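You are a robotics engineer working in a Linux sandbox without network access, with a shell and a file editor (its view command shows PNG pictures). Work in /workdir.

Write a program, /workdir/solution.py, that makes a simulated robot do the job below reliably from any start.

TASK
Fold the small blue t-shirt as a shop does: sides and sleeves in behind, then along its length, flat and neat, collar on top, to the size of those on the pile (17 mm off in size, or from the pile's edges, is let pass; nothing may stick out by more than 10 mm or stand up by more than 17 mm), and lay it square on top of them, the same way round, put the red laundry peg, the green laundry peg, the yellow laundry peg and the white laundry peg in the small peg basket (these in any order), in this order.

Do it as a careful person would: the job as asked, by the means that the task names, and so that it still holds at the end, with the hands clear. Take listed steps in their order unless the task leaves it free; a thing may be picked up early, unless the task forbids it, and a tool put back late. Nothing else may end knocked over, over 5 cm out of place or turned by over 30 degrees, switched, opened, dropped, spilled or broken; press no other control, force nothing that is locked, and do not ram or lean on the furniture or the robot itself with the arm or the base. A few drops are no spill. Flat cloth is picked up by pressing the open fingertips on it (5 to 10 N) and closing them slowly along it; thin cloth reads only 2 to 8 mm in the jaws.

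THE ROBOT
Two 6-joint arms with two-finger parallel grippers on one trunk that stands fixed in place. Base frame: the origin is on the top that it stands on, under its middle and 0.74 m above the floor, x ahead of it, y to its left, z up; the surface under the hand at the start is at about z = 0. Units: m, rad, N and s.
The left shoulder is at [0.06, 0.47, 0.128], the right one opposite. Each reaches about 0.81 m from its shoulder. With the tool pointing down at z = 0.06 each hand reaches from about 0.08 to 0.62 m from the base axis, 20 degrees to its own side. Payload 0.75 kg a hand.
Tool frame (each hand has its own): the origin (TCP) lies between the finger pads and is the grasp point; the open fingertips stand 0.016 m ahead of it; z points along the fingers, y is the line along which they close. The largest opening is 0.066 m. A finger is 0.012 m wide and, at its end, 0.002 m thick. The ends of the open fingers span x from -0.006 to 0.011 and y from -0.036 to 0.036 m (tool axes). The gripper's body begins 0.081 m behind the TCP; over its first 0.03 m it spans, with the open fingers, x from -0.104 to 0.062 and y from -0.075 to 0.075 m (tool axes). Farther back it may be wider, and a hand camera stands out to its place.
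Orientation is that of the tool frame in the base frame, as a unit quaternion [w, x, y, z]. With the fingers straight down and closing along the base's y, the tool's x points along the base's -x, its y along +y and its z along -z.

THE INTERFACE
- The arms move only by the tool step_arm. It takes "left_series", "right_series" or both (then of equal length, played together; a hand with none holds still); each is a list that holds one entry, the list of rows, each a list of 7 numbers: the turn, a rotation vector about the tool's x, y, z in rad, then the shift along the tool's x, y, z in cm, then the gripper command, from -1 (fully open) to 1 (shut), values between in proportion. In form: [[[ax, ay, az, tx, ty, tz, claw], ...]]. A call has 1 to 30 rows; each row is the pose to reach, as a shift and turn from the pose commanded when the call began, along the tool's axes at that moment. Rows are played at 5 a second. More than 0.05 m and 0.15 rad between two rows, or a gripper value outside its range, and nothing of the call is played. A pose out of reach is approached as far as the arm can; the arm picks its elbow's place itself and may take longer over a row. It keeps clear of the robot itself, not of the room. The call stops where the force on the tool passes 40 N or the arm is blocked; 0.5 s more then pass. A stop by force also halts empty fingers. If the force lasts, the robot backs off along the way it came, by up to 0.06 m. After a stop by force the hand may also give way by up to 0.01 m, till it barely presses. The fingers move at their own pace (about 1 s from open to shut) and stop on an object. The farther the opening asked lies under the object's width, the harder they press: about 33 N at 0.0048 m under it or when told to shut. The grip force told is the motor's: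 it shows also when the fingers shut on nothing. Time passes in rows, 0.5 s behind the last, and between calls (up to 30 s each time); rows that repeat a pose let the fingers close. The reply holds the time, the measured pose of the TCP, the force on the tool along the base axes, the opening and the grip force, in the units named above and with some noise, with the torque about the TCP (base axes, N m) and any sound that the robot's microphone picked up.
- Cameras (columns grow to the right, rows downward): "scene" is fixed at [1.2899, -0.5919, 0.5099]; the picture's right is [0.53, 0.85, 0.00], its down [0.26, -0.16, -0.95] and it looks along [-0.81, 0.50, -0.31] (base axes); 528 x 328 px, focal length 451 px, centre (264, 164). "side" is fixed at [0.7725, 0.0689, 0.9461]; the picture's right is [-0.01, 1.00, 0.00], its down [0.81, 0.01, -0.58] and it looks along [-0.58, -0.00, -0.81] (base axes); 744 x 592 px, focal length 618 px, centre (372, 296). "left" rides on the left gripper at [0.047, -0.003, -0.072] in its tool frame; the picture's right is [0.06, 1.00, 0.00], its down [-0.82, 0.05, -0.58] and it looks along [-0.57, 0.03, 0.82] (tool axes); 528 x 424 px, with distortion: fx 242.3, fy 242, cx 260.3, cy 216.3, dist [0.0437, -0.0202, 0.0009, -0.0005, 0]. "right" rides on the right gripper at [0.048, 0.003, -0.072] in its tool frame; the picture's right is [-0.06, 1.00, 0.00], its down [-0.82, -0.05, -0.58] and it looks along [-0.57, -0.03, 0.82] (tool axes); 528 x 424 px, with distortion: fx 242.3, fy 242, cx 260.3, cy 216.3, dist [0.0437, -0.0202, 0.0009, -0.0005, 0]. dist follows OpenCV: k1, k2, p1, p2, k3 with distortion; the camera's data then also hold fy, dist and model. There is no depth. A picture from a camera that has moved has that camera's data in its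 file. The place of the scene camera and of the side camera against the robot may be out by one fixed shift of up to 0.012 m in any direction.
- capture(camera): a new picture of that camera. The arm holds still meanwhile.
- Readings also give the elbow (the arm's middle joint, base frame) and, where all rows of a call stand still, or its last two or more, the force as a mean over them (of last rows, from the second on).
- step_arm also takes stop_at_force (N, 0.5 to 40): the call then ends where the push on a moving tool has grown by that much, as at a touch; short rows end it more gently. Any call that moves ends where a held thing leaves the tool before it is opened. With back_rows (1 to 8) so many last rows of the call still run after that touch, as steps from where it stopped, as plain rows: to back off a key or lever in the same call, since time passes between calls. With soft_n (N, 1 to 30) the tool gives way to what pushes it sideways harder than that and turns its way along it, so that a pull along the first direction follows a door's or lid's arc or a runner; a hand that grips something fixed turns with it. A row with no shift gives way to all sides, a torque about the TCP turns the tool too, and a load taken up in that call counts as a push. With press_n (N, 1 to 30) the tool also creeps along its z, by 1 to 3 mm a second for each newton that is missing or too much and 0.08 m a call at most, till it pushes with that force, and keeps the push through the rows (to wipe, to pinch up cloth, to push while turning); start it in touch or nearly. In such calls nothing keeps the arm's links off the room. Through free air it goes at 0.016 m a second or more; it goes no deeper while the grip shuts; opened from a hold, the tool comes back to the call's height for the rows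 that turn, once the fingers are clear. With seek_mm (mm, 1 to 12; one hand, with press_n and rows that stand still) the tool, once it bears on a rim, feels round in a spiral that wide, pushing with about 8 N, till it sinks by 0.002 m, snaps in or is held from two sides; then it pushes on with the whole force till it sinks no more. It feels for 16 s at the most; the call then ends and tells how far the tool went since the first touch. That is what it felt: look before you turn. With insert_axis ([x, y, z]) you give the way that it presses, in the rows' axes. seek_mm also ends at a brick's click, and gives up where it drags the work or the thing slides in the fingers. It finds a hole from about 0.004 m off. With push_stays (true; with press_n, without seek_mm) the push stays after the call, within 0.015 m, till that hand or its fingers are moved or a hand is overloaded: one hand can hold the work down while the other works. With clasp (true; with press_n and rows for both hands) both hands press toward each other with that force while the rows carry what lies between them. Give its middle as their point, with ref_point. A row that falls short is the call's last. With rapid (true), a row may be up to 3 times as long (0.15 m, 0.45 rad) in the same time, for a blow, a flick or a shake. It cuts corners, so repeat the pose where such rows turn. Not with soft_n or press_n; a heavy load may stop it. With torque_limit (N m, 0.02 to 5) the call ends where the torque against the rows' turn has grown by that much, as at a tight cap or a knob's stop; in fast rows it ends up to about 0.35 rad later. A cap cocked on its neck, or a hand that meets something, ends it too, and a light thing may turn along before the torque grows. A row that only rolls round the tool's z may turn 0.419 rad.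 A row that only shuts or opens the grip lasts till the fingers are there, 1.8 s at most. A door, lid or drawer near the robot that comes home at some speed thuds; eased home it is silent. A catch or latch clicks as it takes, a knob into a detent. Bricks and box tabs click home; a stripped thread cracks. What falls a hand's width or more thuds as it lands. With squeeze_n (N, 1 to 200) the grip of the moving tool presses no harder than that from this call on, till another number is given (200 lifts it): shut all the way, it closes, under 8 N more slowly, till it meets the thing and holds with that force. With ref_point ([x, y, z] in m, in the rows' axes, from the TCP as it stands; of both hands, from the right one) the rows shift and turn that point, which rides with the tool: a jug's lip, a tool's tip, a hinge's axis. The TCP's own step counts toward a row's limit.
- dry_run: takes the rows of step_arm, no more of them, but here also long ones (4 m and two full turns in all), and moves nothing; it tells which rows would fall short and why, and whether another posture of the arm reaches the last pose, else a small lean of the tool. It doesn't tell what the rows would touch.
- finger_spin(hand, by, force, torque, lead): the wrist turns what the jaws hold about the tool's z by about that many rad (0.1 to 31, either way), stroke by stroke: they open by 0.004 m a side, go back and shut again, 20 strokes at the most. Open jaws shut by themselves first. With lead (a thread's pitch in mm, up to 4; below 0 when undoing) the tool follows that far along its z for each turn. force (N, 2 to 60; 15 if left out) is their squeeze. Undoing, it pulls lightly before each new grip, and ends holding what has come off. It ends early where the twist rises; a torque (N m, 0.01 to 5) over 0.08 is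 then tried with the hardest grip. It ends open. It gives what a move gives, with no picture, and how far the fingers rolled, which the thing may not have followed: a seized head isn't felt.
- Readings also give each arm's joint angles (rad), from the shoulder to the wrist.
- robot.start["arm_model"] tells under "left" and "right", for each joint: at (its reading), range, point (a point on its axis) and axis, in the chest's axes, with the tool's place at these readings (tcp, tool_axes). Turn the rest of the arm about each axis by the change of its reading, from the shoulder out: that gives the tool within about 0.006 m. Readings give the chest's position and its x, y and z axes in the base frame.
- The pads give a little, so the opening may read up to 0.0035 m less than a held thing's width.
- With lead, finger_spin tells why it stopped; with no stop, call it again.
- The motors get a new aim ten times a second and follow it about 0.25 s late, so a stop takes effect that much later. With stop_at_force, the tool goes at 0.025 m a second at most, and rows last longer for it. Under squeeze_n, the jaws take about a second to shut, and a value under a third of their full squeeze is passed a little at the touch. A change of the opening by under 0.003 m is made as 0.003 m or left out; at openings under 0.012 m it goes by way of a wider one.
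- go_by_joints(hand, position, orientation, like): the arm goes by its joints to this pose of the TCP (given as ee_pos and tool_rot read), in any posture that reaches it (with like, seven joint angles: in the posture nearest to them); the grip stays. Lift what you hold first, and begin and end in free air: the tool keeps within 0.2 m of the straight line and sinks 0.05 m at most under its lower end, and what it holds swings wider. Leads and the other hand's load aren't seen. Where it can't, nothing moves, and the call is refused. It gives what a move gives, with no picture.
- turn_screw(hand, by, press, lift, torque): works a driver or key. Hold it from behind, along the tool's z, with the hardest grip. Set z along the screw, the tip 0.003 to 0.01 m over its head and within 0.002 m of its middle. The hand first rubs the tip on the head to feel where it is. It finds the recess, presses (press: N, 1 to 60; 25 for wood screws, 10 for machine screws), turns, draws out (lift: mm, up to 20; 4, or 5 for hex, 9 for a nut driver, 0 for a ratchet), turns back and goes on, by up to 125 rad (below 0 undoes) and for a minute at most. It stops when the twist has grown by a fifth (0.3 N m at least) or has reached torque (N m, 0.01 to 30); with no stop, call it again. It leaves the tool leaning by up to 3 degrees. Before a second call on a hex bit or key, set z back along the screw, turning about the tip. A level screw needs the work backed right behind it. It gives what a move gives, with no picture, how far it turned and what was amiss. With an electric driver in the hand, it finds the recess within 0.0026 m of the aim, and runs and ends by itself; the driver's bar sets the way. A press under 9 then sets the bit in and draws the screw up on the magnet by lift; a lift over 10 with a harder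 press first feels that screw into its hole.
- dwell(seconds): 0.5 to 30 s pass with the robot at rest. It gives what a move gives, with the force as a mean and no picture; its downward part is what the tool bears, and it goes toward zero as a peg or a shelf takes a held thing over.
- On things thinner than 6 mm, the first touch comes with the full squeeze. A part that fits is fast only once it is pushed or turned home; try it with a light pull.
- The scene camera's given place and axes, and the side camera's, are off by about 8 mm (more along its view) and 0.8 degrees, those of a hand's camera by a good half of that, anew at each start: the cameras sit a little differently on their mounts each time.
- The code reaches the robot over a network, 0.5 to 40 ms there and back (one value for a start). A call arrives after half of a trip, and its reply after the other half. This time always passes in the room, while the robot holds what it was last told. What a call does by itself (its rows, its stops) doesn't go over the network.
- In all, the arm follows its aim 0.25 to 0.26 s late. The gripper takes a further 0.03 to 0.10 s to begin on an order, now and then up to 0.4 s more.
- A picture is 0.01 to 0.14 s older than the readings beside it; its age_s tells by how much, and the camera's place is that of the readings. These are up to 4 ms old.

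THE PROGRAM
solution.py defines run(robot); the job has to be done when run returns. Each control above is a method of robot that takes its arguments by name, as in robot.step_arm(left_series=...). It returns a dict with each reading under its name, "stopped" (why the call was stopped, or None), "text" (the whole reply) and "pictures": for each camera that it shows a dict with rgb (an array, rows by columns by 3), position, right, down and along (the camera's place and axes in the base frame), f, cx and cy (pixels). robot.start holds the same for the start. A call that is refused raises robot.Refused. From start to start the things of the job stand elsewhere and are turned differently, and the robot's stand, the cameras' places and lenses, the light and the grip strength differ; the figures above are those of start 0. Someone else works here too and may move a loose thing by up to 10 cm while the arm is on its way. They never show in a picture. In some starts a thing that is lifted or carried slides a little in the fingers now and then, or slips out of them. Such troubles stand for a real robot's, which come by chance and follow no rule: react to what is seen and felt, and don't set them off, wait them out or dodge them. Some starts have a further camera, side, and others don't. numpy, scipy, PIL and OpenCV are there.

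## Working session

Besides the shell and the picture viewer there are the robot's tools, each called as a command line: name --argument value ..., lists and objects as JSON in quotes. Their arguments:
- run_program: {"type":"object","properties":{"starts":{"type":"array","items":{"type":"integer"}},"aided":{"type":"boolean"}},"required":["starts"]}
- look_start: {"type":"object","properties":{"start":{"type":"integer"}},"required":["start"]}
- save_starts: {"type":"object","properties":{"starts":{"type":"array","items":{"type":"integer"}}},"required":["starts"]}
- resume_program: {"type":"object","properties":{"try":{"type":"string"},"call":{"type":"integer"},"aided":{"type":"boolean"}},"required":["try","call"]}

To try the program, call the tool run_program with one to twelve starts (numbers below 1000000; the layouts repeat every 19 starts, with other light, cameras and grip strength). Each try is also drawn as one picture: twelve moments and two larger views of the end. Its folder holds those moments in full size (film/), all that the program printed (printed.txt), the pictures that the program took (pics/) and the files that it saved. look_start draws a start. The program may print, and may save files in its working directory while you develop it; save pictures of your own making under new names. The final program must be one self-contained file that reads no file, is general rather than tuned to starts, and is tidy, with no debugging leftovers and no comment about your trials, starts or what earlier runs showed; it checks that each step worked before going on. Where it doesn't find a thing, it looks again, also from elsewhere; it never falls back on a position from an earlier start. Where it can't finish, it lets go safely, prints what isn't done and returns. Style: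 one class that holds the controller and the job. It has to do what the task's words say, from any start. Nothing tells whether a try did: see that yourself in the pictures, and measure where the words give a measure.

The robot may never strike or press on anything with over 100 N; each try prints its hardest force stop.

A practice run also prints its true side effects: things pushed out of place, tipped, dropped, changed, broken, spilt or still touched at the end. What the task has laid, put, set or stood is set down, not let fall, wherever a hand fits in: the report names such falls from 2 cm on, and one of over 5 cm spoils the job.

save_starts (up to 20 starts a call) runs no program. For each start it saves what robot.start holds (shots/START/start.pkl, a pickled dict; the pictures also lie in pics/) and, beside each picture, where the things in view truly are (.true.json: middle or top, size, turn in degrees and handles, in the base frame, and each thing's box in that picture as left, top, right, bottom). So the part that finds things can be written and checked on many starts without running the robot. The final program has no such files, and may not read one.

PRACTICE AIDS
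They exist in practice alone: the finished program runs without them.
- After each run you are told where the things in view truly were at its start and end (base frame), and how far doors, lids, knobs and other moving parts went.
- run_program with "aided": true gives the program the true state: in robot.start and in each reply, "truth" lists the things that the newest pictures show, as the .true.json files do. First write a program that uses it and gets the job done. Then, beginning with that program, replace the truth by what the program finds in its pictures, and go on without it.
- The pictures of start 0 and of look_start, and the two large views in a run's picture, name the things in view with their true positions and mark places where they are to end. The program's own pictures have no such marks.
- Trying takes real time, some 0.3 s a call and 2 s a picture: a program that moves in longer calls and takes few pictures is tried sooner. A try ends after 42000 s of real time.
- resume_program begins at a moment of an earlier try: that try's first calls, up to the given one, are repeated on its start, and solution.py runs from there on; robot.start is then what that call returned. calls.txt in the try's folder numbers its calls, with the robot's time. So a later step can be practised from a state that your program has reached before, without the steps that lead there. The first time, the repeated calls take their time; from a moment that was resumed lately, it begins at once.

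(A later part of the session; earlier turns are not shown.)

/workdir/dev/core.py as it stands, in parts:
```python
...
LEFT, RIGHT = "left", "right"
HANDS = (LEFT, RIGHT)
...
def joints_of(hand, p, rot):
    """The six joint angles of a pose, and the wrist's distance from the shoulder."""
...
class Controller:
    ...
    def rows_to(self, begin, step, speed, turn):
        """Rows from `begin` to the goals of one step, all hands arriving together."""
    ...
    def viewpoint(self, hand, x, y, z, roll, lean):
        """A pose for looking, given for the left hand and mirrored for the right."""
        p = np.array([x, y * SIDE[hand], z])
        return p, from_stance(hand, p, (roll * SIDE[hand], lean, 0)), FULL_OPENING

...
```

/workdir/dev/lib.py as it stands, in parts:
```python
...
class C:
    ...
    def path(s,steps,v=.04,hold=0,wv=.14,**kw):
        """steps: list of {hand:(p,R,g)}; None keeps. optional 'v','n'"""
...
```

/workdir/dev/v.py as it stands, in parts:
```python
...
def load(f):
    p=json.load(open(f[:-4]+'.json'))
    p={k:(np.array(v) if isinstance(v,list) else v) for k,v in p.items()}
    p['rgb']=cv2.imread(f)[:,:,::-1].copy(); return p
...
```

```bash
cd /workdir; for r in runs/008_*; do echo $r; tail -n 6 $r/log.txt | cut -c1-330; done; cat dev/lib.py
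```

```text
runs/008_start1
#26 step_arm real 2 t 25.2    | l [340,150,195] F[0.6,-1.9,6.6] w66.0 g0.1 | r [340,-149,193] F[1.6,2.1,6.6] w66.0 g0.1
#29 step_arm real 2 t 27.8    | l [251,169,235] F[7.5,-9.0,5.0] w66.0 g0.0 | r [252,-168,236] F[5.8,7.0,4.0] w66.0 g0.0
#32 step_arm real 2 t 29.9    | l [295,341,362] F[-6.7,2.5,-10.9] w66.0 g0.0 | r [298,-340,360] F[-6.1,-2.3,-11.9] w66.0 g0.0
#35 step_arm real 2 t 31.9    | l [236,202,419] F[-4.2,6.9,-11.8] w66.0 g0.0 | r [238,-202,421] F[-4.8,-7.5,-12.1] w66.0 g0.1
24.670155505 {'left': array([ 0.005,  0.006,  0.   , -0.016, -0.014,  0.008,  0.004, -0.003, -0.007,  0.   , -0.007,  0.001]), 'right': array([-0.005,  0.004, -0.   ,  0.017, -0.018,  0.08 ,  0.002, -0.002, -0.006,  0.002, -0.005,  0.002])}
#39 SNAP  centre=[0.305,0.146,0.033] top_z=0.107 own_corners=[[0.278,0.086,0.002],[0.305,0.105,0.001],[0.313,0.22,0.001],[0.302,0.063,0.001]] lies_open=0.2 neck=[0.257,0.117,0.03]
runs/008_start16
#26 step_arm real 2 t 26.1    | l [338,152,200] F[0.3,-0.7,5.2] w66.0 g0.0 | r [339,-149,195] F[0.3,1.9,4.5] w66.0 g0.2
#29 step_arm real 2 t 28.7    | l [251,170,237] F[7.8,-8.6,5.0] w66.0 g0.1 | r [251,-168,234] F[7.0,7.5,4.0] w66.0 g0.2
#32 step_arm real 2 t 30.9    | l [298,344,359] F[-3.8,0.3,-9.5] w66.0 g0.0 | r [296,-341,359] F[-3.9,-2.5,-9.2] w66.0 g0.0
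#35 step_arm real 2 t 33.0    | l [237,205,421] F[-2.2,5.7,-9.7] w66.0 g0.1 | r [234,-202,420] F[-3.7,-6.7,-10.6] w66.0 g0.1
27.00648216 {'left': array([-0.024, -0.007,  0.011,  0.033, -0.008,  0.042, -0.001, -0.005,  0.003, -0.004,  0.011,  0.002]), 'right': array([-0.018,  0.003, -0.003,  0.015,  0.034, -0.009,  0.002, -0.001,  0.006, -0.012, -0.007,  0.   ])}
#39 SNAP  centre=[0.203,0.155,0.033] top_z=0.107 own_corners=[[0.183,0.091,0.002],[0.207,0.114,0.001],[0.202,0.229,0.001],[0.21,0.072,0.001]] lies_open=0.2 neck=[0.158,0.12,0.03]
runs/008_start17
#26 step_arm real 1 t 26.0    | l [338,150,200] F[1.2,-1.6,6.3] w65.9 g0.0 | r [339,-149,194] F[0.1,1.0,4.5] w65.9 g0.0
#29 step_arm real 2 t 28.6    | l [252,171,239] F[5.7,-8.9,5.2] w65.9 g0.0 | r [252,-169,234] F[5.2,7.4,4.5] w65.9 g0.0
#32 step_arm real 2 t 30.8    | l [296,344,358] F[-4.8,0.4,-10.7] w65.9 g0.1 | r [297,-340,360] F[-3.2,-1.0,-6.8] w65.9 g0.1
#35 step_arm real 1 t 32.8    | l [237,207,422] F[-3.9,6.3,-13.6] w65.9 g0.0 | r [237,-202,419] F[-3.5,-6.1,-9.4] w65.9 g0.0
28.107723505 {'left': array([-0.008, -0.005,  0.   ,  0.065,  0.008,  0.012,  0.004, -0.002, -0.003, -0.002,  0.006,  0.001]), 'right': array([ 0.022, -0.01 ,  0.015, -0.034, -0.026,  0.   , -0.001, -0.004,  0.001, -0.002, -0.   ,  0.001])}
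#39 SNAP  centre=[0.274,0.116,0.033] top_z=0.107 own_corners=[[0.281,0.05,0.002],[0.295,0.08,0.001],[0.244,0.184,0.001],[0.314,0.042,0.001]] lies_open=0.21 neck=[0.247,0.066,0.03]
runs/008_start18
#26 step_arm real 1 t 25.7    | l [339,149,195] F[0.7,-2.0,6.1] w66.0 g0.1 | r [340,-149,196] F[0.7,0.5,6.1] w66.0 g0.0
#29 step_arm real 2 t 28.3    | l [250,168,234] F[6.4,-9.2,5.4] w66.0 g0.1 | r [251,-170,234] F[7.3,8.4,4.4] w66.0 g0.0
#32 step_arm real 2 t 30.5    | l [298,340,357] F[-5.5,1.5,-10.0] w66.0 g0.1 | r [297,-341,358] F[-3.8,-0.2,-7.4] w66.0 g0.1
#35 step_arm real 2 t 32.5    | l [237,201,419] F[-3.1,8.1,-12.2] w66.0 g0.0 | r [237,-202,420] F[-2.5,-7.1,-11.2] w66.0 g0.0
27.568304510999997 {'left': array([-0.004, -0.002,  0.002,  0.038,  0.021, -0.032, -0.002, -0.004, -0.006, -0.002, -0.007, -0.   ]), 'right': array([ 0.018,  0.001,  0.003, -0.029, -0.012, -0.041, -0.003,  0.002,  0.005, -0.   ,  0.005, -0.001])}
#39 SNAP  centre=[0.306,0.066,0.033] top_z=0.107 own_corners=[[0.323,0.002,0.002],[0.332,0.034,0.001],[0.265,0.129,0.001],[0.356,0.0,0.001]] lies_open=0.21 neck=[0.287,0.013,0.03]
runs/008_start30
#26 step_arm real 2 t 26.1    | l [338,150,199] F[-0.3,-0.6,4.4] w66.0 g0.0 | r [341,-150,196] F[1.0,1.1,5.0] w66.0 g0.0
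#29 step_arm real 2 t 28.7    | l [250,171,237] F[5.3,-7.0,1.8] w66.0 g0.0 | r [251,-170,235] F[5.2,6.8,3.7] w66.0 g0.0
#32 step_arm real 2 t 30.9    | l [297,343,360] F[-5.2,1.4,-8.2] w66.0 g0.1 | r [298,-342,359] F[-6.2,-1.3,-9.2] w66.0 g0.0
#35 step_arm real 2 t 32.9    | l [236,206,424] F[-3.2,6.1,-9.9] w66.0 g0.2 | r [238,-200,421] F[-2.5,-5.7,-9.3] w66.0 g0.1
27.796744824 {'left': array([-0.002, -0.005,  0.004,  0.058,  0.005, -0.037, -0.005, -0.003,  0.008,  0.007, -0.   , -0.   ]), 'right': array([ 0.005, -0.   ,  0.004,  0.046, -0.075,  0.01 ,  0.008, -0.001, -0.008,  0.005, -0.005,  0.   ])}
#39 SNAP  centre=[0.278,0.207,0.033] top_z=0.107 own_corners=[[0.253,0.145,0.002],[0.279,0.166,0.001],[0.284,0.281,0.001],[0.278,0.123,0.001]] lies_open=0.21 neck=[0.231,0.176,0.03]
runs/008_start8
#26 step_arm real 2 t 25.8    | l [338,151,199] F[0.0,-0.9,5.9] w65.9 g0.0 | r [340,-151,195] F[1.4,1.0,5.5] w65.9 g0.0
#29 step_arm real 2 t 28.3    | l [251,171,240] F[7.6,-9.0,6.0] w65.9 g0.0 | r [252,-169,235] F[6.1,8.8,5.7] w65.9 g0.1
#32 step_arm real 2 t 30.5    | l [296,346,361] F[-7.3,1.0,-11.2] w65.9 g0.1 | r [298,-341,359] F[-5.1,-2.4,-10.3] w65.9 g0.1
#35 step_arm real 1 t 32.4    | l [236,207,422] F[-2.6,6.5,-10.5] w65.9 g0.1 | r [237,-201,419] F[-2.7,-7.9,-12.5] w65.9 g0.0
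23.053379450999998 {'left': array([-0.004,  0.004, -0.005,  0.012, -0.024, -0.005,  0.009, -0.002,  0.001, -0.009, -0.   ,  0.   ]), 'right': array([-0.006, -0.005,  0.011,  0.026, -0.011,  0.028,  0.004,  0.   ,  0.008, -0.001, -0.001,  0.001])}
#39 SNAP  centre=[0.199,0.111,0.033] top_z=0.107 own_corners=[[0.196,0.044,0.002],[0.214,0.072,0.001],[0.181,0.183,0.001],[0.226,0.032,0.001]] lies_open=0.21 neck=[0.164,0.066,0.03]
import time, os, pickle, re
import numpy as np, cv2
from scipy.spatial.transform import Rotation as Rot, Slerp
np.set_printoptions(precision=3,suppress=True,linewidth=200)
L,R_='left','right'
SH={L:np.array([.06,.47,.128]),R_:np.array([.06,-.47,.128])}
def quat(q): return Rot.from_quat([q[1],q[2],q[3],q[0]])
DOWN=Rot.from_matrix(np.diag([-1.,1,-1]))
def ori(yaw=0,tilt=0,az=0):
    a=np.radians(az)
    return Rot.from_rotvec(np.radians(tilt)*np.array([np.sin(a),-np.cos(a),0]))*Rot.from_euler('z',yaw,degrees=True)*DOWN
def azim(h,p): return np.degrees(np.arctan2(p[1]-SH[h][1],p[0]-SH[h][0]))
def radial(h,p,tilt=0,roll=0):
    a=azim(h,p); return ori(a+roll,tilt,a)
def posture(h,p,R):
    M=R.as_matrix(); z=M[:,2]; w=np.asarray(p)-.1997*z-SH[h]
    d=np.linalg.norm(w); a=np.arctan2(w[1],w[0]); r=np.hypot(w[0],w[1])
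    dd=min(d,.605)
    el=np.arctan2(w[2],r)-np.arccos(np.clip((dd*dd+.3**2-.306**2)/(2*dd*.3),-1,1))
    f=np.array([np.cos(a)*np.cos(el),np.sin(a)*np.cos(el),np.sin(el)]); s=np.array([-np.sin(a),np.cos(a),0]); dn=np.cross(s,f)
    pitch=np.arccos(np.clip(z@f,-1,1)); fr=np.arctan2(z@s,z@dn)
    ax=np.cross(f,z); ax/=np.linalg.norm(ax)+1e-9
    roll=np.arctan2(M[:,1]@np.cross(z,ax),M[:,1]@ax)
    return dict(d=round(d,3),pitch=round(pitch,2),fr=round(fr,2),roll=round(roll,2))
def need_tilt(h,p,lim=.56):
    for t in range(0,100,3):
        q=posture(h,p,radial(h,p,t))
        if q['d']<lim and q['pitch']<2.05: return t
    return min(range(0,100,3),key=lambda t:posture(h,p,radial(h,p,t))['d'])
def decomp(h,p,R):
    z=R.apply([0,0,1]); t=np.degrees(np.arccos(np.clip(-z[2],-1,1))); az=np.degrees(np.arctan2(z[1],z[0])); a=azim(h,p)
    M=(ori(0,t,az)*DOWN.inv()).inv()*R*DOWN.inv(); yaw=M.as_rotvec(degrees=True)[2]
    return np.array([(yaw-a+180)%360-180,t*np.cos(np.radians(az-a)),t*np.sin(np.radians(az-a))])
def compose(h,p,q):
    a=azim(h,p); return ori(a+q[0],np.hypot(q[1],q[2]),a+np.degrees(np.arctan2(q[2],q[1])))
def auto(h,p,yaw=None,tilt=0):
    t=max(tilt,need_tilt(h,p)); a=azim(h,p)
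    return (np.array(p,float),ori(a if yaw is None else yaw,t,a))
def claw(w): return float(np.clip(1-2*w/.066,-1,1))
def project(pic,P):
    P=np.asarray(P,float)-pic['position']
    z=np.maximum(P@pic['along'],1e-3); x=P@pic['right']/z; y=P@pic['down']/z
    if 'dist' in pic:
        k1,k2,p1,p2,k3=pic['dist']; r2=x*x+y*y; bad=r2>2.2; r2=np.minimum(r2,2.2); g=1+k1*r2+k2*r2*r2
        x,y=x*g+2*p1*x*y+p2*(r2+2*x*x),y*g+p1*(r2+2*y*y)+2*p2*x*y
    return np.stack([pic['cx']+pic['f']*x,pic['cy']+pic.get('fy',pic['f'])*y],-1)
def topview(pic,z=0,res=.001,x0=-.1,x1=.7,y0=-.45,y1=.65):
    X,Y=np.meshgrid(np.arange(x0,x1,res),np.arange(y0,y1,res),indexing='ij')
    uv=project(pic,np.stack([X,Y,np.full_like(X,z)],-1)).astype(np.float32)
    return cv2.remap(pic['rgb'],uv[...,0]-.5,uv[...,1]-.5,cv2.INTER_LINEAR)
class C:
    def __init__(s,robot):
        s.r=robot; s.rec=[]; s.last=dict(robot.start); s.g={}; s.cmd={}; s.n=0; s.T={}
        s.start=int(re.search(r'start(\d+)',os.getcwd()).group(1))
        s.note(robot.start)
        if L+'_ee_pos' not in s.last: s.call('dwell',seconds=.5)
        for h in(L,R_):
            s.sync(h); w=s.last[h+'_gripper_width']; s.g[h]=1 if w<.012 or s.last[h+'_gripper_force']>5 else claw(w)
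    def note(s,r):
        for t in r.get('truth',[]) or []:
            if 'centre' in t: s.T[t['name']]=t
    def sync(s,h): s.cmd[h]=(s.pos(h),s.rot(h))
    def pos(s,h): return np.array(s.last[h+'_ee_pos'])
    def rot(s,h): return quat(s.last[h+'_tool_rot'])
    def call(s,name,**k):
        t=time.time(); r=getattr(s.r,name)(**k); s.last.update(r); s.note(r); s.n+=1
        if name!='capture': print('#%d'%s.n,name,'real %.1f'%(time.time()-t),'clock',r.get('clock'),r['stopped'] or '',[k+str(v) for k,v in r.items() if 'reach' in k or 'short' in k] or '',flush=True)
        return r
    def snap(s,*cams,tag=''):
        out=[]
        for c in cams:
            p=s.call('capture',camera=c)['pictures'][c]; out.append(p); s.rec.append(dict(cam=c,tag=tag,pic=p,read={k:v for k,v in s.last.items() if k.startswith(('left_','right_'))},truth=dict(s.T)))
        print('#%d'%s.n,'snap',tag,cams,s.shirt_str(),flush=True)
        return out
    def dump(s): pickle.dump(dict(rec=s.rec,model=s.r.start.get('arm_model')),open('rec.pkl','wb'))
    def shirt(s): return s.T['small blue t-shirt']
    def shirt_str(s):
        t=s.T.get('small blue t-shirt')
        return '' if not t else ' '.join(f'{k}={v}' for k,v in t.items() if k not in('name','box','corners')).replace(', ',',')
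    def path(s,steps,v=.04,hold=0,wv=.14,**kw):
        """steps: list of {hand:(p,R,g)}; None keeps. optional 'v','n'"""
        hands=[h for h in(L,R_) if any(h in st for st in steps)]
        cur={h:(*s.cmd[h],s.g[h]) for h in hands}; rows=[]
        for st in steps:
            nxt={};n=1
            for h in hands:
                p,R,g=(list(st.get(h,()))+[None]*3)[:3]
                nxt[h]=(cur[h][0] if p is None else np.array(p,float),cur[h][1] if R is None else R,cur[h][2] if g is None else g)
                n=max(n,int(np.ceil(np.linalg.norm(nxt[h][0]-cur[h][0])/st.get('v',v)-1e-6)))
            n=max(n,st.get('n',1)); Q={h:(decomp(h,*cur[h][:2]),decomp(h,*nxt[h][:2])) for h in hands}
            def at(h,f):
                p=cur[h][0]+f*(nxt[h][0]-cur[h][0])
                return (p,compose(h,p,Q[h][0]+f*(Q[h][1]-Q[h][0])),cur[h][2]+f*(nxt[h][2]-cur[h][2]) if st.get('ramp') else nxt[h][2])
            while True:
                seg=[{h:at(h,i/n) for h in hands} for i in range(n+1)]
                m=max((a[h][1].inv()*b[h][1]).magnitude() for h in hands for a,b in zip(seg,seg[1:]))
                if m<=wv: break
                n=max(n+1,int(n*m/wv))
            rows+=seg[1:]
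            cur=nxt
        rows+=[rows[-1]]*hold
        while rows:
            part=rows[:30]
            for i,row in enumerate(part):
                if any((s.cmd[h][1].inv()*row[h][1]).magnitude()>2.6 for h in hands): part=part[:max(i,1)];break
            rows=rows[len(part):]
            a={h+'_series':[[[*map(float,(s.cmd[h][1].inv()*r[h][1]).as_rotvec()),*map(float,100*s.cmd[h][1].inv().apply(r[h][0]-s.cmd[h][0])),float(np.clip(r[h][2],-1,1))] for r in part]] for h in hands}
            r=s.call('step_arm',**a,**kw)
            odd=r['stopped'] or any('reach' in k for k in r) or 'press_n' in kw
            for h in hands:
                s.g[h]=part[-1][h][2]; s.cmd[h]=part[-1][h][:2]
                print('    ',h[0],'cmd',s.cmd[h][0],'err',np.round((s.pos(h)-s.cmd[h][0])*1000,1),'F',r[h+'_ft_force'],'w',r[h+'_gripper_width'],r[h+'_gripper_force'],'rot',np.round((s.rot(h)*s.cmd[h][1].inv()).as_rotvec(degrees=True),1))
                if odd: s.sync(h)
            if odd and rows: print('   rest dropped'); break
        return r
    def move(s,v=.04,hold=0,kw={},**T): return s.path([T],v=v,hold=hold,**kw)
    def grip(s,n=1,**G): return s.path([{**{h:(None,None,g) for h,g in G.items()},'n':n,'ramp':n>1}])
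import sys
def quiet():
    sys.stdout=open('log.txt','w')
def air_grab(c,h,p,tilt=50):
    p=np.array(p); R=radial(h,p,tilt); z=R.apply([0,0,1])
    c.path([{h:(p-.12*z,R,-1)},{h:(p+.005*z,),'v':.03}])
    c.grip(**{h:1})
def near_yaw(h,p,yaw,pref=0):
    a=azim(h,p)+pref; return a+(yaw-a+90)%180-90
def grasp_ori(h,p,yaw,lim=.565):
    """closing axis horizontal along yaw+90; tilt about it as needed"""
    a=azim(h,p); az=yaw if np.cos(np.radians(yaw-a))>0 else yaw+180
    for t in range(0,61,3):
        R=ori(yaw,t,az)
        if posture(h,p,R)['d']<lim: return R
    return None
def tipz(R): return float(-R.apply([0,0,.016])[2])
def pinch(c,G,w=.04,press=5,z=0.,ramp=5,hover=.08):
    """G: {hand:(xy,yaw)}"""
    P={}
    for h,(xy,yaw) in G.items():
        p=np.array([xy[0],xy[1],z+.016]); yaw=near_yaw(h,p,yaw); R=grasp_ori(h,p,yaw)
        while R is None:
            yaw+=5*np.sign(azim(h,p)-yaw); R=grasp_ori(h,p,yaw)
        P[h]=(np.array([xy[0],xy[1],z])-R.apply([0,0,.014]),R)
    c.path([{h:(p+[0,0,hover],R,claw(w)) for h,(p,R) in P.items()},{**{h:(p+[0,0,.004 if press else -.002],) for h,(p,R) in P.items()},'v':.025}])
    if press:
        c.path([{**{h:() for h in P},'n':3},{**{h:(None,None,1) for h in P},'n':ramp,'ramp':True},{**{h:() for h in P},'n':1}],press_n=press)
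    else: c.path([{**{h:(None,None,1) for h in P},'n':ramp,'ramp':True}],hold=1)
def clear_pegs(c):
    slots=[np.array([x,y]) for y in(-.46,-.39) for x in(.44,.34,.24)]
    pegs={n:np.array(t['centre'][:2]) for n,t in c.T.items() if 'laundry' in n}
    for n in sorted(pegs,key=lambda n:-pegs[n][1]):
        if pegs[n][1]<-.3: continue
        free=[s for s in slots if all(np.linalg.norm(s-q)>.065 for m,q in pegs.items() if m!=n)]
        if not free: continue
        p=np.r_[pegs[n],.016]; yaw=near_yaw(R_,p,c.T[n]['yaw']); R=grasp_ori(R_,p,yaw,.59) or grasp_ori(R_,p,azim(R_,p))
        c.path([{R_:(p+[0,0,.12],R,claw(.05))},{R_:(p,),'v':.03}]); c.grip(right=1)
        q=np.r_[free[0],.018]; pegs[n]=free[0]
        c.path([{R_:(p+[0,0,.1],)},{R_:(q+[0,0,.1],ori(0))},{R_:(q,),'v':.03}]); c.grip(right=claw(.04)); c.move(right=(q+[0,0,.15],))
def OC(c): return np.array(c.shirt()['own_corners'])
def unit(v): v=np.array(v,float); return v/np.linalg.norm(v)
def ang(v): return np.degrees(np.arctan2(v[1],v[0]))
def overview(c,tag=''):
    c.move(left=([.3,.15,.42],radial(L,[.3,.15],35,165),-1),right=auto(R_,[.25,-.35,.25]),hold=1)
    c.snap(L,'side',tag=tag)
```

```bash
cd /workdir; python dev/w.py 600 '008_*' cal:img:f 2
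```

```text
(no output)
```

View /workdir/dev/a.png

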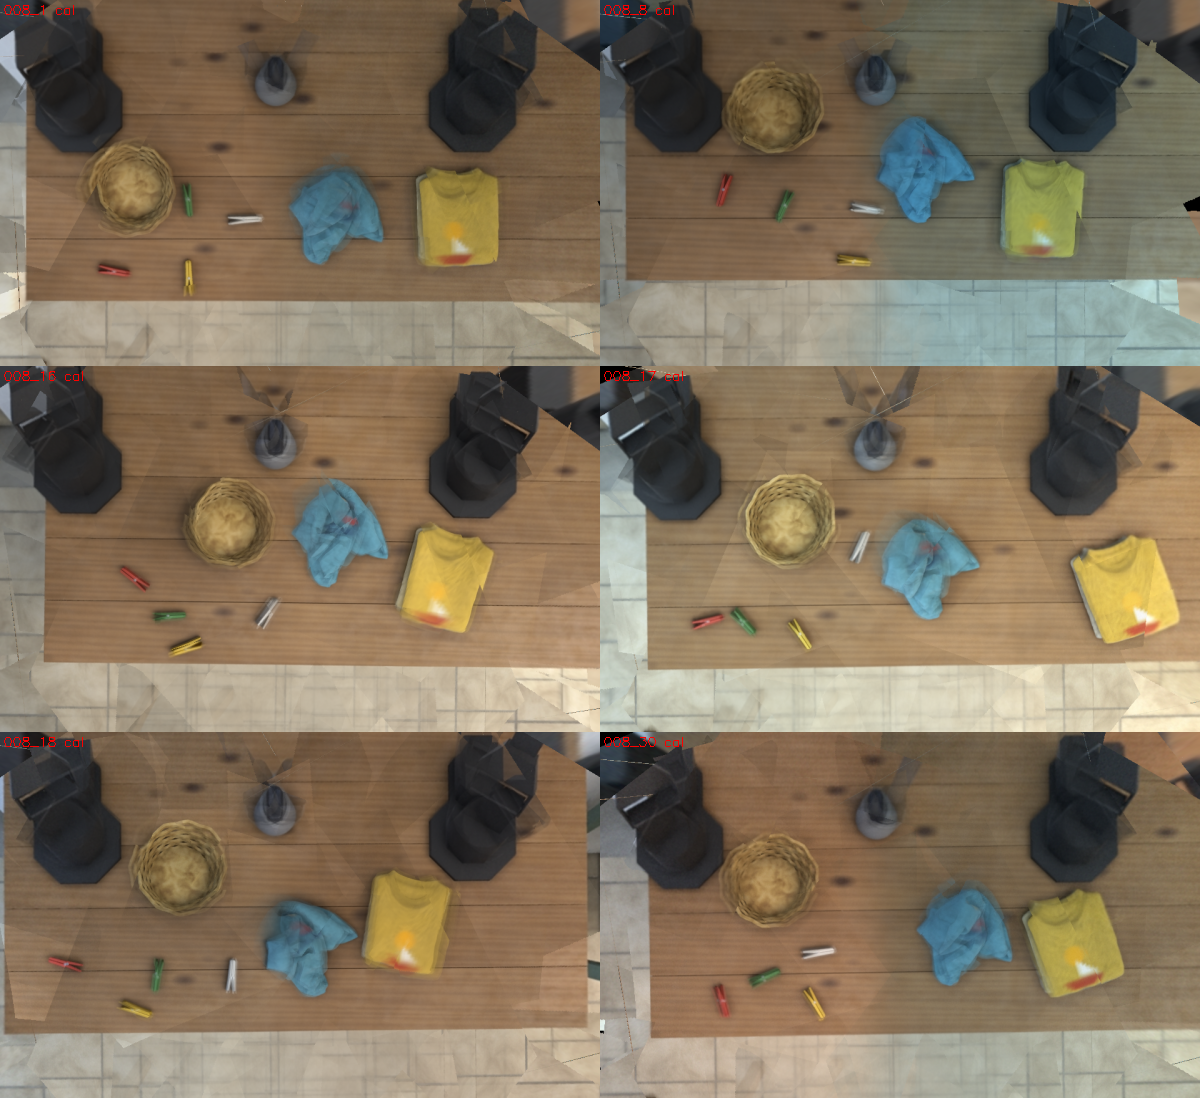

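```bash
cd /workdir; cat > dev/t3.py <<'E'
import sys;sys.path.insert(0,'/workdir/dev')
from core import *
import pickle,glob
np.set_printoptions(precision=1,suppress=True,linewidth=200)
tour = [(0.32,0.33,0.28,0,0),(0.30, 0.22, 0.28, 0, 0), (0.25, 0.25, 0.19, -20, -12), (0.28, 0.18, 0.20, -80, 10),
                (0.33, 0.35, 0.30, -150, 20), (0.24, 0.18, 0.40, -160, 32), (0.36, 0.20, 0.20, -160, 10),
                (0.38, 0.42, 0.26, -60, 0), (0.30, 0.18, 0.30, 70, 10), (0.34, 0.15, 0.19, 100, 15),
                (0.25, 0.17, 0.24, 160, 35), (0.30, 0.34, 0.36, 160, 25), (0.24, 0.20, 0.42, 160, 32)]
c=Controller.__new__(Controller)
h=LEFT
for f in ['008_start1','008_start16']:
  V=pickle.load(open(f'/workdir/runs/{f}/rec.pkl','rb'))['views']
  for h in HANDS[:1 if f!='008_start1' else 2]:
    vs=[v for v in V if v['hand']==h]
    print(f,h)
    for a,b,v in zip(tour,tour[1:],vs):
        rows=c.rows_to({h:c.viewpoint(h,*a)},{h:c.viewpoint(h,*b)},.04,.125)
        q1=joints_of(h,*rows[-1][h][:2])[0]; q0=joints_of(h,*rows[-2][h][:2])[0]
        print('lag',1000*(q1-v['joints']),'  last step',1000*(q1-q0))
E
python dev/t3.py
```

```text
008_start1 left
lag [  2.2 -11.7  15.  -12.8   2.3   2.2]   last step [-92.7 -68.9  78.3   0.    9.4   0. ]
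lag [  3.8  16.6  -2.9 -11.6  -4.1  11.9]   last step [-15.    2.6 -84.8   0.  -29.9  87.3]
lag [  6.4  23.7   4.  -18.   -9.1  14.4]   last step [ -5.2   0.5  -1.2   0.  -39.1 104.7]
lag [  7.8  12.8   9.9 -11.4   2.5   3.7]   last step [ 83.8  21.8  25.7  -0.   22.6 174.5]
lag [ 14.6  -7.8   5.9 -20.1  -7.8   9.5]   last step [-72.3 -41.5  77.3  -0.    5.8  24.9]
lag [  8.5  -9.2  -1.3 -13.3  -9.9   6.5]   last step [ 40.5 -87.3   1.4   0.  -21.9   0. ]
lag [ 3.6  7.1 10.4 -3.3  1.4 -7.1]   last step [ 33.9  -3.6  14.   -0.   19.1 -87.3]
lag [ 10.   -6.7  11.7 -14.6  -3.    8.6]   last step [ -41.8  -25.1   37.3    0.    -0.2 -162.1]
lag [  6.8  -8.7  -4.6 -15.1  -4.5  -2.3]   last step [   5.   -28.8  -40.9    0.   -87.2 -104.7]
lag [  5.6  15.1  -1.8 -16.7  -4.2   1.1]   last step [ -22.5   52.5  -38.9    0.   -30.  -130.9]
lag [ 14.4 -15.    5.6 -11.3  -5.5   8.2]   last step [103.1 -19.5  93.9   0.  103.5   0. ]
lag [ 23.9  -8.2   6.8 -27.7  -9.3  14.2]   last step [-82.7 -51.9  79.7  -0.    3.4   0. ]
008_start1 right
lag [-0.1 -9.6 17.7 -0.3 12.5 -3. ]   last step [ 92.7 -68.9  78.3  -0.    9.4  -0. ]
lag [ 0.3 24.5 -8.1  0.7 -0.3 -4.4]   last step [ 15.    2.6 -84.8  -0.  -29.9 -87.3]
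lag [ -0.4  23.2   4.    5.4  -4.1 -10.2]   last step [   5.2    0.5   -1.2   -0.   -39.1 -104.7]
lag [ 5.7 17.4  2.3 -4.5 -3.1  3.4]   last step [ -83.8   21.8   25.7    0.    22.6 -174.5]
lag [-6.  -1.6  2.2 13.7 -2.3 -6.3]   last step [ 72.3 -41.5  77.3   0.    5.8 -24.9]
lag [ -3.7  -4.6 -14.6   4.1  -8.8  -2. ]   last step [-40.5 -87.3   1.4  -0.  -21.9   0. ]
lag [-3.4 14.6  6.6 -3.1 -0.2  5.1]   last step [-33.9  -3.6  14.   -0.   19.1  87.3]
lag [-2.  -4.8  8.7  4.8 -1.7  2. ]   last step [ 41.8 -25.1  37.3  -0.   -0.2 162.1]
lag [-0.2 -1.9 -8.1 -0.3 -5.   6.5]   last step [ -5.  -28.8 -40.9  -0.  -87.2 104.7]
lag [ 0.7 18.1 -5.9  5.3 -4.   0.6]   last step [ 22.5  52.5 -38.9  -0.  -30.  130.9]
lag [-2.6 -2.8 -0.4  0.6 -4.8 -1.3]   last step [-103.1  -19.5   93.9   -0.   103.5    0. ]
lag [-11.1  -5.6   1.1  13.6  -5.   -7.1]   last step [ 82.7 -51.9  79.7   0.    3.4   0. ]
008_start16 left
lag [-12.4 -26.   19.7   5.5   6.8  -9.4]   last step [-92.7 -68.9  78.3   0.    9.4   0. ]
lag [-4.4  8.9  3.1  3.6  0.9  4. ]   last step [-15.    2.6 -84.8   0.  -29.9  87.3]
lag [-0.7 10.   9.3 -0.9 -2.8 10. ]   last step [ -5.2   0.5  -1.2   0.  -39.1 104.7]
lag [-10.6   9.2  12.9  14.7   3.6  -6.2]   last step [ 83.8  21.8  25.7  -0.   22.6 174.5]
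lag [ -0.1 -28.8  24.3   0.2  10.7   5.5]   last step [-72.3 -41.5  77.3  -0.    5.8  24.9]
lag [ -0.2 -15.    5.    8.    9.2  -4. ]   last step [ 40.5 -87.3   1.4   0.  -21.9   0. ]
lag [-11.4   9.9   5.8  18.9  -0.3 -18.6]   last step [ 33.9  -3.6  14.   -0.   19.1 -87.3]
lag [ -4.6 -15.2  -0.9   4.1  -7.7  -5.1]   last step [ -41.8  -25.1   37.3    0.    -0.2 -162.1]
lag [ -1.6 -24.5   0.6   5.8  -3.6 -11.7]   last step [   5.   -28.8  -40.9    0.   -87.2 -104.7]
lag [ -4.7   5.4   2.1   7.2   2.4 -12.3]   last step [ -22.5   52.5  -38.9    0.   -30.  -130.9]
lag [-26.1 -18.7  19.8  24.    8.2 -19. ]   last step [103.1 -19.5  93.9   0.  103.5   0. ]
lag [  1.8 -27.1  26.2  -3.1  11.9   2.8]   last step [-82.7 -51.9  79.7  -0.    3.4   0. ]
```

```bash
cd /workdir; ls runs/007_start30 runs/006_start30 | head -30; sed -n 25,45p runs/006_start30/calls.txt | cut -c1-200; grep -h -i -m3 -A3 "press" runs/*/printed.txt runs/*/log.txt | cut -c1-400 | head -20; python - <<'E'
import json,glob
print(open(sorted(glob.glob('/workdir/shots/0/**/*side.true.json',recursive=True))[0]).read()[:2500].replace('\n','').replace('  ',''))
E
```

```text
runs/006_start30:
calls.txt
film
film.png
log.txt
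pics
printed.txt
rec.pkl
solution.py

runs/007_start30:
calls.txt
film
film.png
log.txt
pics
printed.txt
rec.pkl
solution.py
25 59.8 s step_arm
26 63.1 s step_arm
27 63.2 s capture
28 67.1 s step_arm
29 67.2 s capture
30 67.2 s capture
31 71.3 s step_arm
32 72.5 s step_arm
33 73.7 s step_arm
34 78.2 s step_arm
35 78.3 s capture
36 78.3 s capture
{"time_s": 0.0, "things": [{"name": "small blue t-shirt", "centre": [0.311, 0.153, 0.033], "corners": [[0.437, 0.189, 0.002], [0.292, 0.281, 0.003], [0.219, 0.123, 0.044], [0.377, 0.065, 0.008]], "top_z": 0.107, "own_corners": [[0.331, 0.09, 0.002], [0.338, 0.123, 0.001], [0.267, 0.213, 0.001], [0.365, 0.09, 0.001]], "lies_open": 0.21, "neck": [0.294, 0.099, 0.03], "box": [369, 336, 500, 474]}, {"name": "red laundry peg", "centre": [0.371, -0.389, 0.008], "size": [0.076, 0.018, 0.016], "yaw": 164.0, "tilt": 0, "foot_top_z": [0.0, 0.016], "box": [77, 405, 113, 452]}, {"name": "small peg basket", "top": [0.159, -0.218, 0.006], "size": [0.095, 0.095], "yaw": -94.0}, {"name": "green laundry peg", "centre": [0.336, -0.3, 0.008], "size": [0.076, 0.018, 0.016], "yaw": -18.0, "tilt": 0, "foot_top_z": [0.0, 0.016], "box": [136, 388, 169, 433]}, {"name": "yellow laundry peg", "centre": [0.319, -0.204, 0.008], "size": [0.076, 0.018, 0.016], "yaw": -151.0, "tilt": 0, "foot_top_z": [0.0, 0.016], "box": [199, 379, 224, 422]}, {"name": "white laundry peg", "centre": [0.436, -0.054, 0.008], "size": [0.076, 0.018, 0.016], "yaw": 111.0, "tilt": 0, "foot_top_z": [0.0, 0.016], "box": [272, 455, 321, 483]}, {"name": "folded yellow t-shirt", "centre": [0.314, 0.522, 0.031], "size": [0.189, 0.229, 0.021], "yaw": 93.0, "tilt": 0, "foot_top_z": [0.021, 0.042], "box": [585, 339, 725, 464]}, {"name": "folded cream t-shirt", "centre": [0.303, 0.516, 0.01],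 "size": [0.189, 0.229, 0.021], "yaw": 91.0, "tilt": 0, "foot_top_z": [-0.002, 0.022], "box": [579, 343, 707, 465]}, {"name": "small peg basket", "centre": [0.159, -0.218, 0.027], "size": [0.19, 0.181, 0.053], "yaw": 86.0, "tilt": 0, "foot_top_z": [0.0, 0.053], "box": [161, 266, 269, 358]}]}
```

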